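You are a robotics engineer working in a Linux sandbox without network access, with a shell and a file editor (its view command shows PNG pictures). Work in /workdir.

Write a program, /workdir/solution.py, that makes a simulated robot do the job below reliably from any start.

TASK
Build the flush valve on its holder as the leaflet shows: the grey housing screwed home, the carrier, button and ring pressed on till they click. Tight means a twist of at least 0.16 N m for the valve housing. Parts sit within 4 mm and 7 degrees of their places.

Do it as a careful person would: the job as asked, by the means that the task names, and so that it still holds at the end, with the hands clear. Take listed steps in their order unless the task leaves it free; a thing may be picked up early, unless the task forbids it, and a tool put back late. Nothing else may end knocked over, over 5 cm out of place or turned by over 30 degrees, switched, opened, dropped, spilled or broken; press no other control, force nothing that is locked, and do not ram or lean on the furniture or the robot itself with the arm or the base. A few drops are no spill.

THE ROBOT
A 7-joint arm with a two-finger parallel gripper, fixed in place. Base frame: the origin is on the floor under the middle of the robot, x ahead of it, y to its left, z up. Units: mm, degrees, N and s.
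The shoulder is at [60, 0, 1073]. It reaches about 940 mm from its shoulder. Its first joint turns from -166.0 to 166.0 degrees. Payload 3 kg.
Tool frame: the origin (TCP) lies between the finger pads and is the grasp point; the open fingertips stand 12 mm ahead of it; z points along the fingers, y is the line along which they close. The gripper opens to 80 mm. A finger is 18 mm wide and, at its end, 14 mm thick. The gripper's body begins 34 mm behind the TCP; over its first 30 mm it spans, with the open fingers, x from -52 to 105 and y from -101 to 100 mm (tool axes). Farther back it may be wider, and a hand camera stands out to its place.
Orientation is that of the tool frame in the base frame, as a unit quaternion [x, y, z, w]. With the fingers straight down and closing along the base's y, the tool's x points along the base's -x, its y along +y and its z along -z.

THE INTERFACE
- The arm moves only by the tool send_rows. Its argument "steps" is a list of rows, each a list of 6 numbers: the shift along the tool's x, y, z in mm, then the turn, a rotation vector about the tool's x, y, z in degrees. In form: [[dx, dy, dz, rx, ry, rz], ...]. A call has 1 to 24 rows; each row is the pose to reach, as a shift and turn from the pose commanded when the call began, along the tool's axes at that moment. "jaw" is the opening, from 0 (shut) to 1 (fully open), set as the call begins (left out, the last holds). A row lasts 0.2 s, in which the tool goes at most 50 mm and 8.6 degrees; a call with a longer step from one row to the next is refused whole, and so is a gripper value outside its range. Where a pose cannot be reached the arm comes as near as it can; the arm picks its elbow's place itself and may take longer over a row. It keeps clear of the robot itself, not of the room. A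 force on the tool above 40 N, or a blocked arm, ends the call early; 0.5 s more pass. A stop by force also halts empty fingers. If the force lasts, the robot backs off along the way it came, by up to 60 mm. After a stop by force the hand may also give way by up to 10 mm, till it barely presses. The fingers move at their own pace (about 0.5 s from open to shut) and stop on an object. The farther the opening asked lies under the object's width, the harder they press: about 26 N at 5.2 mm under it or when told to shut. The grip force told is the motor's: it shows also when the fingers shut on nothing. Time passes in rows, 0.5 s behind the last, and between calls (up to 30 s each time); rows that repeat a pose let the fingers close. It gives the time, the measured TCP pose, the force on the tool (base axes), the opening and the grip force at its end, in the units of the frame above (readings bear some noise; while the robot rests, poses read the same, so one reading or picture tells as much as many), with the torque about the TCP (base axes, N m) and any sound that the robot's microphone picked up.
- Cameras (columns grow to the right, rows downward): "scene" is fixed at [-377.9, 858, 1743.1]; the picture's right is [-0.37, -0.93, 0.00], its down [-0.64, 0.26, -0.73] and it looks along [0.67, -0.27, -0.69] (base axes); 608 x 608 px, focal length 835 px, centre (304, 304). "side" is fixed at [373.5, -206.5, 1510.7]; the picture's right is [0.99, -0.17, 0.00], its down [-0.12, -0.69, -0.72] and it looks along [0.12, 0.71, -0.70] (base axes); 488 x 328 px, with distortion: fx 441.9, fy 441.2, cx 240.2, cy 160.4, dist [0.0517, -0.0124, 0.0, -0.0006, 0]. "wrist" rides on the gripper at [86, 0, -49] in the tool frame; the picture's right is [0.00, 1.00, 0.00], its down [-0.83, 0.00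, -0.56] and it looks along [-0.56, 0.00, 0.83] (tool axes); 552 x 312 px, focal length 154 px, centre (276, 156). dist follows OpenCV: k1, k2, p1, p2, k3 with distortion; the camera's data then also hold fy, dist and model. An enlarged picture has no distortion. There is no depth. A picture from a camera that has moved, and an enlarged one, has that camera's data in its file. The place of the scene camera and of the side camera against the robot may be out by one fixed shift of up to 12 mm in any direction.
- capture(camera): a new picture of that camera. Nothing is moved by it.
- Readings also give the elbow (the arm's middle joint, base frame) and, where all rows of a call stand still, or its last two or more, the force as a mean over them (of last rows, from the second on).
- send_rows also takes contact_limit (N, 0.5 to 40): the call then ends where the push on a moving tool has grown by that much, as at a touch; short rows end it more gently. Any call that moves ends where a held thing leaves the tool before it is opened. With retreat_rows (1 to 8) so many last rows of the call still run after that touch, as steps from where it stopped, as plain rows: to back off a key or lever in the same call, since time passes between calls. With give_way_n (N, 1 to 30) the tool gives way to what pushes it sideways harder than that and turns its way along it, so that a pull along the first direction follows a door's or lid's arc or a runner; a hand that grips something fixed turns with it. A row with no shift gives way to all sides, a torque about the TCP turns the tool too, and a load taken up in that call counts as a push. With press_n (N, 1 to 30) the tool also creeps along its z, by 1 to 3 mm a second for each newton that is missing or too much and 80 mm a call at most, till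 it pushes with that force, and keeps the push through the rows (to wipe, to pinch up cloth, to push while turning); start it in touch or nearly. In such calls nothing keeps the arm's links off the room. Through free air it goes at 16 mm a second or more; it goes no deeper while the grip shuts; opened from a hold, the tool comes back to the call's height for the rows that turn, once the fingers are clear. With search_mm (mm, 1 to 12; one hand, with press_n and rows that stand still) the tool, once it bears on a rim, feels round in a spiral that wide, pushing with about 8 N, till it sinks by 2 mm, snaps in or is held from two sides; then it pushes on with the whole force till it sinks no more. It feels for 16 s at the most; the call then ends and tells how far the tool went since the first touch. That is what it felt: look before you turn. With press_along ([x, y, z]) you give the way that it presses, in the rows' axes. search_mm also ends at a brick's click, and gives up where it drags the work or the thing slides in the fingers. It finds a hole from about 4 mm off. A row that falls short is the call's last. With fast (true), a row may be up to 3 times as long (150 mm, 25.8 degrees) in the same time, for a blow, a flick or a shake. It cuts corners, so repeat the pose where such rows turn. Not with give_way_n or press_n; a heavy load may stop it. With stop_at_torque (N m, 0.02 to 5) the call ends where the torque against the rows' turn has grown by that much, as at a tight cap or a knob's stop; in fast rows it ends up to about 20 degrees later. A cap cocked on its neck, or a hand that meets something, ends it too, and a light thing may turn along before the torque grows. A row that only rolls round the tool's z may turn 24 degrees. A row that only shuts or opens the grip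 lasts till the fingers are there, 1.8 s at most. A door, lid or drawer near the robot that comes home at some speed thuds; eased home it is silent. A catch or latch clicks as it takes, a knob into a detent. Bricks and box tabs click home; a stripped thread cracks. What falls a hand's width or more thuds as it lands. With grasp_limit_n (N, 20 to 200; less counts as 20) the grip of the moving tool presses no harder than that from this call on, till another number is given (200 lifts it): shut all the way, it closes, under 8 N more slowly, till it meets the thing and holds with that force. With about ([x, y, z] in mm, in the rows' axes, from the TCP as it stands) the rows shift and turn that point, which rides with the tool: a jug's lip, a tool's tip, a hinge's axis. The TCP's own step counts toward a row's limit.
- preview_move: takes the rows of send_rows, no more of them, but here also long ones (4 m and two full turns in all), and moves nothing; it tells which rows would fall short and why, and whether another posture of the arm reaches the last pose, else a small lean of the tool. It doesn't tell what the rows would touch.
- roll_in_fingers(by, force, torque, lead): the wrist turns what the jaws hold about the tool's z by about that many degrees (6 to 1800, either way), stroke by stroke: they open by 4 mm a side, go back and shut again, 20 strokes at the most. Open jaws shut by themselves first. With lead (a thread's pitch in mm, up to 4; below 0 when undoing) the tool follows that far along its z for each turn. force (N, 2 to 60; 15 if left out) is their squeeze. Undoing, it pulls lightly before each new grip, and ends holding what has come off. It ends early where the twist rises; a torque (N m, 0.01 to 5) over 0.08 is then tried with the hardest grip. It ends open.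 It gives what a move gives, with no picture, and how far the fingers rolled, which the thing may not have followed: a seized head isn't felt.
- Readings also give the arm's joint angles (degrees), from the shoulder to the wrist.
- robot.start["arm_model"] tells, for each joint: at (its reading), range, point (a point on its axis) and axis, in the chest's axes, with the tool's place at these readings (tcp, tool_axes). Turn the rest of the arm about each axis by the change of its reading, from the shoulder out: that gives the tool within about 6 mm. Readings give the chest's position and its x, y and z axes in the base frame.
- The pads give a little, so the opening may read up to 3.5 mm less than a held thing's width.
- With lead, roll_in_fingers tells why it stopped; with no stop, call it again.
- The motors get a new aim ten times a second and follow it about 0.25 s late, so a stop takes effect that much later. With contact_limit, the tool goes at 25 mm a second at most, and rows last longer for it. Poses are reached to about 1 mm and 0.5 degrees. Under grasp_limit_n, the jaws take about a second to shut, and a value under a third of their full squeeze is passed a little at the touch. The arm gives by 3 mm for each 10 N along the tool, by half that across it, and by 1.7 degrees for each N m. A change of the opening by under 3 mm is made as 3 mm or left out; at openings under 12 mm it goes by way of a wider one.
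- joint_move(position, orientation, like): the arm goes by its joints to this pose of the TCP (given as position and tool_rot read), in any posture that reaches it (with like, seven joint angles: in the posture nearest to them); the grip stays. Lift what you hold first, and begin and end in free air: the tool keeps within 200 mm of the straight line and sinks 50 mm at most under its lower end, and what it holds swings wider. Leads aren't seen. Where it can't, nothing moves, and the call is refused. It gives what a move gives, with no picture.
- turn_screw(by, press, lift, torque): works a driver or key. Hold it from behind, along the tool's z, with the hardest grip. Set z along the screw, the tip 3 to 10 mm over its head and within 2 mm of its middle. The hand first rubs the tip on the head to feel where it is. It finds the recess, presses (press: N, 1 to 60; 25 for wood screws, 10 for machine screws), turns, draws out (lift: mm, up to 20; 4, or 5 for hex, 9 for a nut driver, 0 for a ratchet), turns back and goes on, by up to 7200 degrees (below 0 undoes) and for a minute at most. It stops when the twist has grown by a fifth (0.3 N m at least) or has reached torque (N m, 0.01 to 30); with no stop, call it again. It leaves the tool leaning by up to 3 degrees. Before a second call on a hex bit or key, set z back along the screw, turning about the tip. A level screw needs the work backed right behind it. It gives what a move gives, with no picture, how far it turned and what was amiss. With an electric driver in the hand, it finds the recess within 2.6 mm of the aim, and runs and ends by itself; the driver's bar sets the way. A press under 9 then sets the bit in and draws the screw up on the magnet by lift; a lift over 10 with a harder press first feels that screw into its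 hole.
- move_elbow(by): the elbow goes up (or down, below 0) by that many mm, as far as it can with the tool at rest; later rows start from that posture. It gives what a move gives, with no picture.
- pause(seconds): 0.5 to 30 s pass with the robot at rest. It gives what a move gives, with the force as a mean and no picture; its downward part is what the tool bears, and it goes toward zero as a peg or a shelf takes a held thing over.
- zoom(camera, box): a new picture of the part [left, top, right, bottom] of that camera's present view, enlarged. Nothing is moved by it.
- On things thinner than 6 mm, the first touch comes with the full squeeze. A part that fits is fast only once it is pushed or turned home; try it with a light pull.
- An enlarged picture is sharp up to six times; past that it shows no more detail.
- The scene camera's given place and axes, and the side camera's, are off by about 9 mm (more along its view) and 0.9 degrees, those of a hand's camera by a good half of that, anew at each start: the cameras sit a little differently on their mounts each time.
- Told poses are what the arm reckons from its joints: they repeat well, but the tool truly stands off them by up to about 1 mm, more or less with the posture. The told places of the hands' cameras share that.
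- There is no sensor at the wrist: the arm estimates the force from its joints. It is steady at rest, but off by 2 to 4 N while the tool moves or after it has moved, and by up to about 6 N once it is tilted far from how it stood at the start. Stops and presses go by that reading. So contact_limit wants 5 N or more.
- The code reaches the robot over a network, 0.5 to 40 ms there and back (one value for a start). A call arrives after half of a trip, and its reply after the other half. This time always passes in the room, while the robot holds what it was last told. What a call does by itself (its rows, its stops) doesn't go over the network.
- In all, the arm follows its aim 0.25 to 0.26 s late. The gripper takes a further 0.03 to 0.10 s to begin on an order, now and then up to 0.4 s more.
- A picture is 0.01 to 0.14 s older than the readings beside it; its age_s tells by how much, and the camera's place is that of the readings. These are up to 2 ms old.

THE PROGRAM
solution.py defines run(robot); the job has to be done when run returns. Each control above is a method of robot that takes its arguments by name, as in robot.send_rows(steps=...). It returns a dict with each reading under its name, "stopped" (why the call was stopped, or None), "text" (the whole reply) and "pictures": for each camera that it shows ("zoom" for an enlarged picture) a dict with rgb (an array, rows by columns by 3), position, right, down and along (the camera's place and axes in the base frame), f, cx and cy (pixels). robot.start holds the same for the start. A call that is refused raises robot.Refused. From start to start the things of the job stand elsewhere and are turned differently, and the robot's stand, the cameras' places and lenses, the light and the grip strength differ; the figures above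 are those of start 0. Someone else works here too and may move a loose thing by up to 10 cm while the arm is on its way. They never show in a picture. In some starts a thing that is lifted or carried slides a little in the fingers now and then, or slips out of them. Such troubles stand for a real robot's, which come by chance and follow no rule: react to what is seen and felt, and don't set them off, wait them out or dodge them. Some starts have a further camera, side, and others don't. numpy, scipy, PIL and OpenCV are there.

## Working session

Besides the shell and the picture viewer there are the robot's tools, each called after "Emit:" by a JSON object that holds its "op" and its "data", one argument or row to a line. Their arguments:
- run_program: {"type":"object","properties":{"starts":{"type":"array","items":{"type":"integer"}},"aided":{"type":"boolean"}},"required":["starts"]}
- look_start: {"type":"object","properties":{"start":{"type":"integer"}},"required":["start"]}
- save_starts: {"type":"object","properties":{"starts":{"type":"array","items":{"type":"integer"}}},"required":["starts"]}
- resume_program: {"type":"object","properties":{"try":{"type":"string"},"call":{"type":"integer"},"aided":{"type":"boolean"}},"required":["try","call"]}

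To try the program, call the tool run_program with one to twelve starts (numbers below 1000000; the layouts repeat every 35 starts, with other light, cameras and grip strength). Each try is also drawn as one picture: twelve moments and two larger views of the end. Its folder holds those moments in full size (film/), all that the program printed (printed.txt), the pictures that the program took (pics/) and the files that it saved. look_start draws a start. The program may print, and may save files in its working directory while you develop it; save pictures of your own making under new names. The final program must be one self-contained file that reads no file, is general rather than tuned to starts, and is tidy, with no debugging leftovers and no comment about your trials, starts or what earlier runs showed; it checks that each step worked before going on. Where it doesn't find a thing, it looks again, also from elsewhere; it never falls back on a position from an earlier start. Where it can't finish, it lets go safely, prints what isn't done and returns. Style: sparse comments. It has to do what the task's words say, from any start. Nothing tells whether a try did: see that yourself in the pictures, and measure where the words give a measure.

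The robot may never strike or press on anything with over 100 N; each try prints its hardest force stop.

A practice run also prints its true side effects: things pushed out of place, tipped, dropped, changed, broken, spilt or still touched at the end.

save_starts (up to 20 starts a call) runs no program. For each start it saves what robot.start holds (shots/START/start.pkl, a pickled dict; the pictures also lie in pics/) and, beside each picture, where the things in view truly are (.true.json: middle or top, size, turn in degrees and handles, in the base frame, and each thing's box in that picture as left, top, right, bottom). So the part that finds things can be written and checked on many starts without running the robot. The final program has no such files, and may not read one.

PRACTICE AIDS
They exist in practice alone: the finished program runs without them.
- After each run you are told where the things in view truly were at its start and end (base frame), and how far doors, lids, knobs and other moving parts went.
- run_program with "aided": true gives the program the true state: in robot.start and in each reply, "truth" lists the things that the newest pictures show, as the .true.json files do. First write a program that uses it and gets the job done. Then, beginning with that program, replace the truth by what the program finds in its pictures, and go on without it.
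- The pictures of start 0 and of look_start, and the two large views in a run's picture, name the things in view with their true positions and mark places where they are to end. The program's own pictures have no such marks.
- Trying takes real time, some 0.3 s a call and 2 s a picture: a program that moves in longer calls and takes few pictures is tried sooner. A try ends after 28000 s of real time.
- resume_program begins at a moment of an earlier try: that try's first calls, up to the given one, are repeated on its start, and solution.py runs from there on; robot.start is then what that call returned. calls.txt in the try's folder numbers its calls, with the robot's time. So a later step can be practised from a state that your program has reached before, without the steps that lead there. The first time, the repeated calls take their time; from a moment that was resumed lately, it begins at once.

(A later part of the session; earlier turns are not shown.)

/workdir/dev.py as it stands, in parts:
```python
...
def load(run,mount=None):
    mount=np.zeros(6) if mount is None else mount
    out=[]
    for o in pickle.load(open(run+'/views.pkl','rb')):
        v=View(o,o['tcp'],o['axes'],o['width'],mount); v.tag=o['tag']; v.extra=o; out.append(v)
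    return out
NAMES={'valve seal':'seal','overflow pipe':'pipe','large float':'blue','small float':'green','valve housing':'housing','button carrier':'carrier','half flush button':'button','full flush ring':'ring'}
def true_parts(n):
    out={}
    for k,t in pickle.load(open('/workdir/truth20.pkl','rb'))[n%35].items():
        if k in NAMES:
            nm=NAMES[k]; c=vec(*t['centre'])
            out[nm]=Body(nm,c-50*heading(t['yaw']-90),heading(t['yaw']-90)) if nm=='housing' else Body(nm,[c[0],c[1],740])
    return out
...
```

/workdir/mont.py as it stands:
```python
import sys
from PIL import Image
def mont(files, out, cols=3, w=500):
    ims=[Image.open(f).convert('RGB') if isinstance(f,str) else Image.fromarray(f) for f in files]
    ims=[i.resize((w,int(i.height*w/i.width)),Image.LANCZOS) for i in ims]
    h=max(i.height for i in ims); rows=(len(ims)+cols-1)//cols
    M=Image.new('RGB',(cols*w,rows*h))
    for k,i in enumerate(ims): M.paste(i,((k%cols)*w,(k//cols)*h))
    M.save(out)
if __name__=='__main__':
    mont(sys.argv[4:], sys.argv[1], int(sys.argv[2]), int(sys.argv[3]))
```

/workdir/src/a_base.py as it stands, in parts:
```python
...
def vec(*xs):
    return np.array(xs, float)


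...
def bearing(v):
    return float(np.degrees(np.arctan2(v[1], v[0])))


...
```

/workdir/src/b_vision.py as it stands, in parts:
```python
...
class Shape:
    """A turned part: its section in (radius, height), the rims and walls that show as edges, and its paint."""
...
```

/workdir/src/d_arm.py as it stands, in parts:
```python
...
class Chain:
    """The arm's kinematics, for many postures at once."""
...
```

```bash
cd /workdir && cat > src/c_parts.py <<'E'


SHAPES = {
    'base': Shape([(0, 0), (36, 0), (36, 8), (26, 8), (26, 22.5), (24.5, 24), (16, 24), (16, 13), (4.2, 13), (4.2, 64),
                   (1.8, 70), (0, 70)],
                  [(36, 8), (16, 24), (24.5, 24), (1.8, 70)], [(4.2, 20, 63)], 'white', [(31, 8), (21, 24)]),
    'seal': Shape([(4.5, 1.5), (6, 0), (23, 0), (23, 8), (6, 8), (4.5, 6.5)],
                  [(22.9, 0.4), (22.9, 7.6), (4.5, 6.5)], [], 'red', [(10, 8), (19, 8)]),
    'pipe': Shape([(0, 0), (21, 0), (21, 4), (13, 4), (13, 148), (12, 150), (10.8, 150), (10.8, 30), (0, 30)],
                  [(20.9, 3.6), (10.8, 150)], [(13, 10, 145)], 'white', [(17, 3)] + [(9, h) for h in range(15, 140, 15)]),
    'blue': Shape([(13.6, 2), (15.6, 0), (23.5, 0), (23.5, 40), (15.6, 40), (13.6, 38)],
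                  [(23.5, 0.5), (23.4, 39.5), (13.6, 38)], [(23.5, 2, 38)], 'blue', [(20, 3), (20, 20), (19, 39)]),
    'housing': Shape([(26, 0), (29, 0), (29, 100), (14, 100), (14, 95), (26, 95)],
                     [(29, 0), (29, 100)], [(29, 2, 98)], 'grey', [(27, 8), (26, 62), (26, 78), (26, 94)]),
    'green': Shape([(13.6, 2), (15.6, 0), (21, 0), (21, 26), (15.6, 26), (13.6, 24)],
                   [(21, 0.5), (20.9, 25.5), (13.6, 24)], [(21, 2, 24)], 'green', [(18, 3), (18, 14), (18, 25)]),
    'carrier': Shape([(13, 0), (17, 0), (17, 18), (26, 18), (26, 23), (5, 23), (5, 32), (3.5, 33.6), (0, 33.6), (0, 18),
                      (13, 18)],
                     [(26, 18.6), (26, 22.8), (3.5, 33.6)], [], 'dark', [(12, 23), (23, 22)]),
    'button': Shape([(0, 0), (11.5, 0), (11.5, 15), (10, 16.6), (4, 17.4), (0, 17.4)],
                    [(4, 17.4), (10, 16.6)], [], 'green', [(1, 17), (2.5, 17)]),
    'ring': Shape([(12, 2), (14, 0), (25, 0), (25, 13), (12.8, 13), (12, 12.2)],
                  [(17.9, 13.1), (20.4, 13.1), (12.8, 13), (24.6, 12.9)], [], 'blue', [(18.9, 13), (19.4, 13)]),
}

LABELS = {'base': 'valve base', 'seal': 'seal', 'pipe': 'overflow pipe', 'blue': 'large float', 'housing': 'housing',
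          'green': 'small float', 'carrier': 'carrier', 'button': 'button', 'ring': 'ring'}
E
cat > t7.py <<'E'
from dev import *
R=pickle.load(open('runs/018_start0/room.pkl','rb'))
V=load('runs/018_start0',R['mount'].copy())
T=pickle.load(open('truth20.pkl','rb'))
print(T[0].keys()); print([ (k,v) for k,v in T[0].items() if k not in NAMES])
for n in range(20):
    p=true_parts(n); s=pickle.load(open(f'shots/{n}/start.pkl','rb')); c=Chain(s)
    h=[v for k,v in T[n].items() if 'holder' in k]
    hp=vec(*h[0]['centre']) if h else vec(0,0,0)
    b=p.get('housing')
    print(n,'sh',c.shoulder,'holder r %.0f az %.0f'%(np.linalg.norm((hp-c.shoulder)[:2]),bearing(hp-c.shoulder)), 'housing r %.0f rel %.0f'%(np.linalg.norm((b.middle-c.shoulder)[:2]),(bearing(b.axis)-bearing(b.middle-c.shoulder)+180)%360-180) if b else None, {k:int(np.linalg.norm((b.middle-c.shoulder)[:2])) for k,b in p.items() if np.linalg.norm((b.middle-c.shoulder)[:2])>780})
E
python3 t7.py; cat t5.py
```

```text
dict_keys(['valve seal', 'overflow pipe', 'large float', 'small float', 'valve housing', 'button carrier', 'half flush button', 'full flush ring'])
[]
0 sh [  59.9   -0.2 1073.1] holder r 60 az 180 housing r 723 rel -33 {}
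1 sh [  60.    -0.1 1073. ] holder r 60 az 180 housing r 775 rel -107 {}
2 sh [  60.    0. 1073.] holder r 60 az 180 housing r 556 rel 178 {'carrier': 791}
3 sh [  60.1    0.1 1072.9] holder r 60 az -180 housing r 611 rel 40 {'carrier': 821, 'button': 842}
4 sh [  60.1    0.  1073.4] holder r 60 az 180 housing r 440 rel -132 {'blue': 842}
5 sh [  60.      0.12 1072.9 ] holder r 60 az -180 housing r 748 rel -156 {}
6 sh [  60.1    0.  1073. ] holder r 60 az 180 housing r 603 rel -97 {'pipe': 837, 'carrier': 796}
7 sh [  59.9    -0.12 1073.1 ] holder r 60 az 180 housing r 657 rel 23 {'ring': 885}
8 sh [  60.     0.  1072.9] holder r 60 az 180 housing r 766 rel 64 {}
9 sh [  60.    -0.3 1072.9] holder r 60 az 180 housing r 455 rel 98 {'carrier': 795}
10 sh [  60.     0.  1072.9] holder r 60 az 180 housing r 519 rel -112 {}
11 sh [  60.     0.  1072.9] holder r 60 az 180 housing r 645 rel -177 {}
12 sh [  60.1    0.1 1072.8] holder r 60 az -180 housing r 852 rel 25 {'pipe': 807, 'green': 785, 'housing': 852}
13 sh [  59.9   -0.1 1073. ] holder r 60 az 180 housing r 713 rel -156 {}
14 sh [  60.     0.1 1072.9] holder r 60 az -180 housing r 746 rel -6 {}
15 sh [  59.9    0.  1072.9] holder r 60 az 180 housing r 786 rel -167 {'housing': 786, 'ring': 803}
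16 sh [  59.9    0.  1073. ] holder r 60 az 180 housing r 760 rel 150 {'blue': 836}
17 sh [  60.     0.  1073.2] holder r 60 az 180 housing r 667 rel 64 {}
18 sh [  59.9    0.  1072.8] holder r 60 az 180 housing r 677 rel -117 {'seal': 872}
19 sh [  60.    -0.2 1073.2] holder r 60 az 180 housing r 455 rel -56 {}
from dev import *
import time
def survey(n):
    t0=time.time()
    vs=surveys(n); tp=true_parts(n); table=740.
    centre=np.mean([flat(v.tcp)-vec(60,0,0) for v in vs],0); az=bearing(centre); centre=vec(60,0,table)+620*heading(az)
    g=grid(centre,120,8,table).reshape(-1,3)
    tc=np.median(np.vstack([lookup(v.log,v.project(g)) for v in vs]),0)
    S=Survey(vs,table,tc); out=S.table_outline(centre)
    edge,yaw,ls=S.leaflet(centre,az)
    a,u=rectangle(420,326,40); board=leaflet_points(edge,yaw,a,u+163)
    S.cover(board)
    places=grid(centre,700,2.5,table).reshape(-1,3); places=places[within(out,places,5)]; places=places[np.linalg.norm(places[:,:2]-[60,0],axis=1)<950]
    coarse=grid(centre,700,5,table).reshape(-1,3); coarse=coarse[within(out,coarse,5)]
    res={}; line=''
    for name in ('base','blue','green','seal','housing','pipe','carrier','ring','button'):
        f=S.find(name,places if name in('ring','button') else coarse,[heading(h) for h in range(0,360,15)] if name=='housing' else (UP,),18 if name=='base' else 0)
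        if not f: line+=f' {name}:NONE'; continue
        sc,b=f[0]; res[name]=b
        rival=[s for s,o in f if np.linalg.norm(o.foot-b.foot)>25]
        e='' if name=='base' else f' e{np.linalg.norm(b.foot-tp[name].foot):.0f}'
        line+=f' {name[:4]} {sc:.2f}/{rival[0] if rival else 0:.2f}{e}|'
        S.cover(b.skin)
    by=S.block_yaw(res['base'])
    print(n,f'leaf {ls:.2f} {yaw:.0f} blk {by:.0f}',line,f'{time.time()-t0:.0f}s',flush=True)
    v=vs[0]; im=draw(v,list(res.values()),k=1)
    x,y=rectangle(*BLOCK[:2],200); blk=res['base'].foot+x[:,None]*heading(by)+y[:,None]*heading(by+90)
    for P,c in ((board,(255,0,0)),(blk,(0,255,255)),(np.c_[out,np.full(len(out),740)],(0,255,0))):
        for p in v.project(P): cv2.circle(im,tuple(np.clip(p,-9999,9999).astype(int)),3,c,-1)
    pickle.dump(dict(base=res['base'].foot,edge=edge,yaw=yaw,block=by,outline=out),open(f'v/room{n}.pkl','wb'))
    return im
if __name__=='__main__':
    from multiprocessing import Pool
    ns=[int(a) for a in sys.argv[1:]] or range(20)
    with Pool(2) as p: ims=p.map(survey,ns)
    mont(ims[:6],'v/a.png',2,1000)
```

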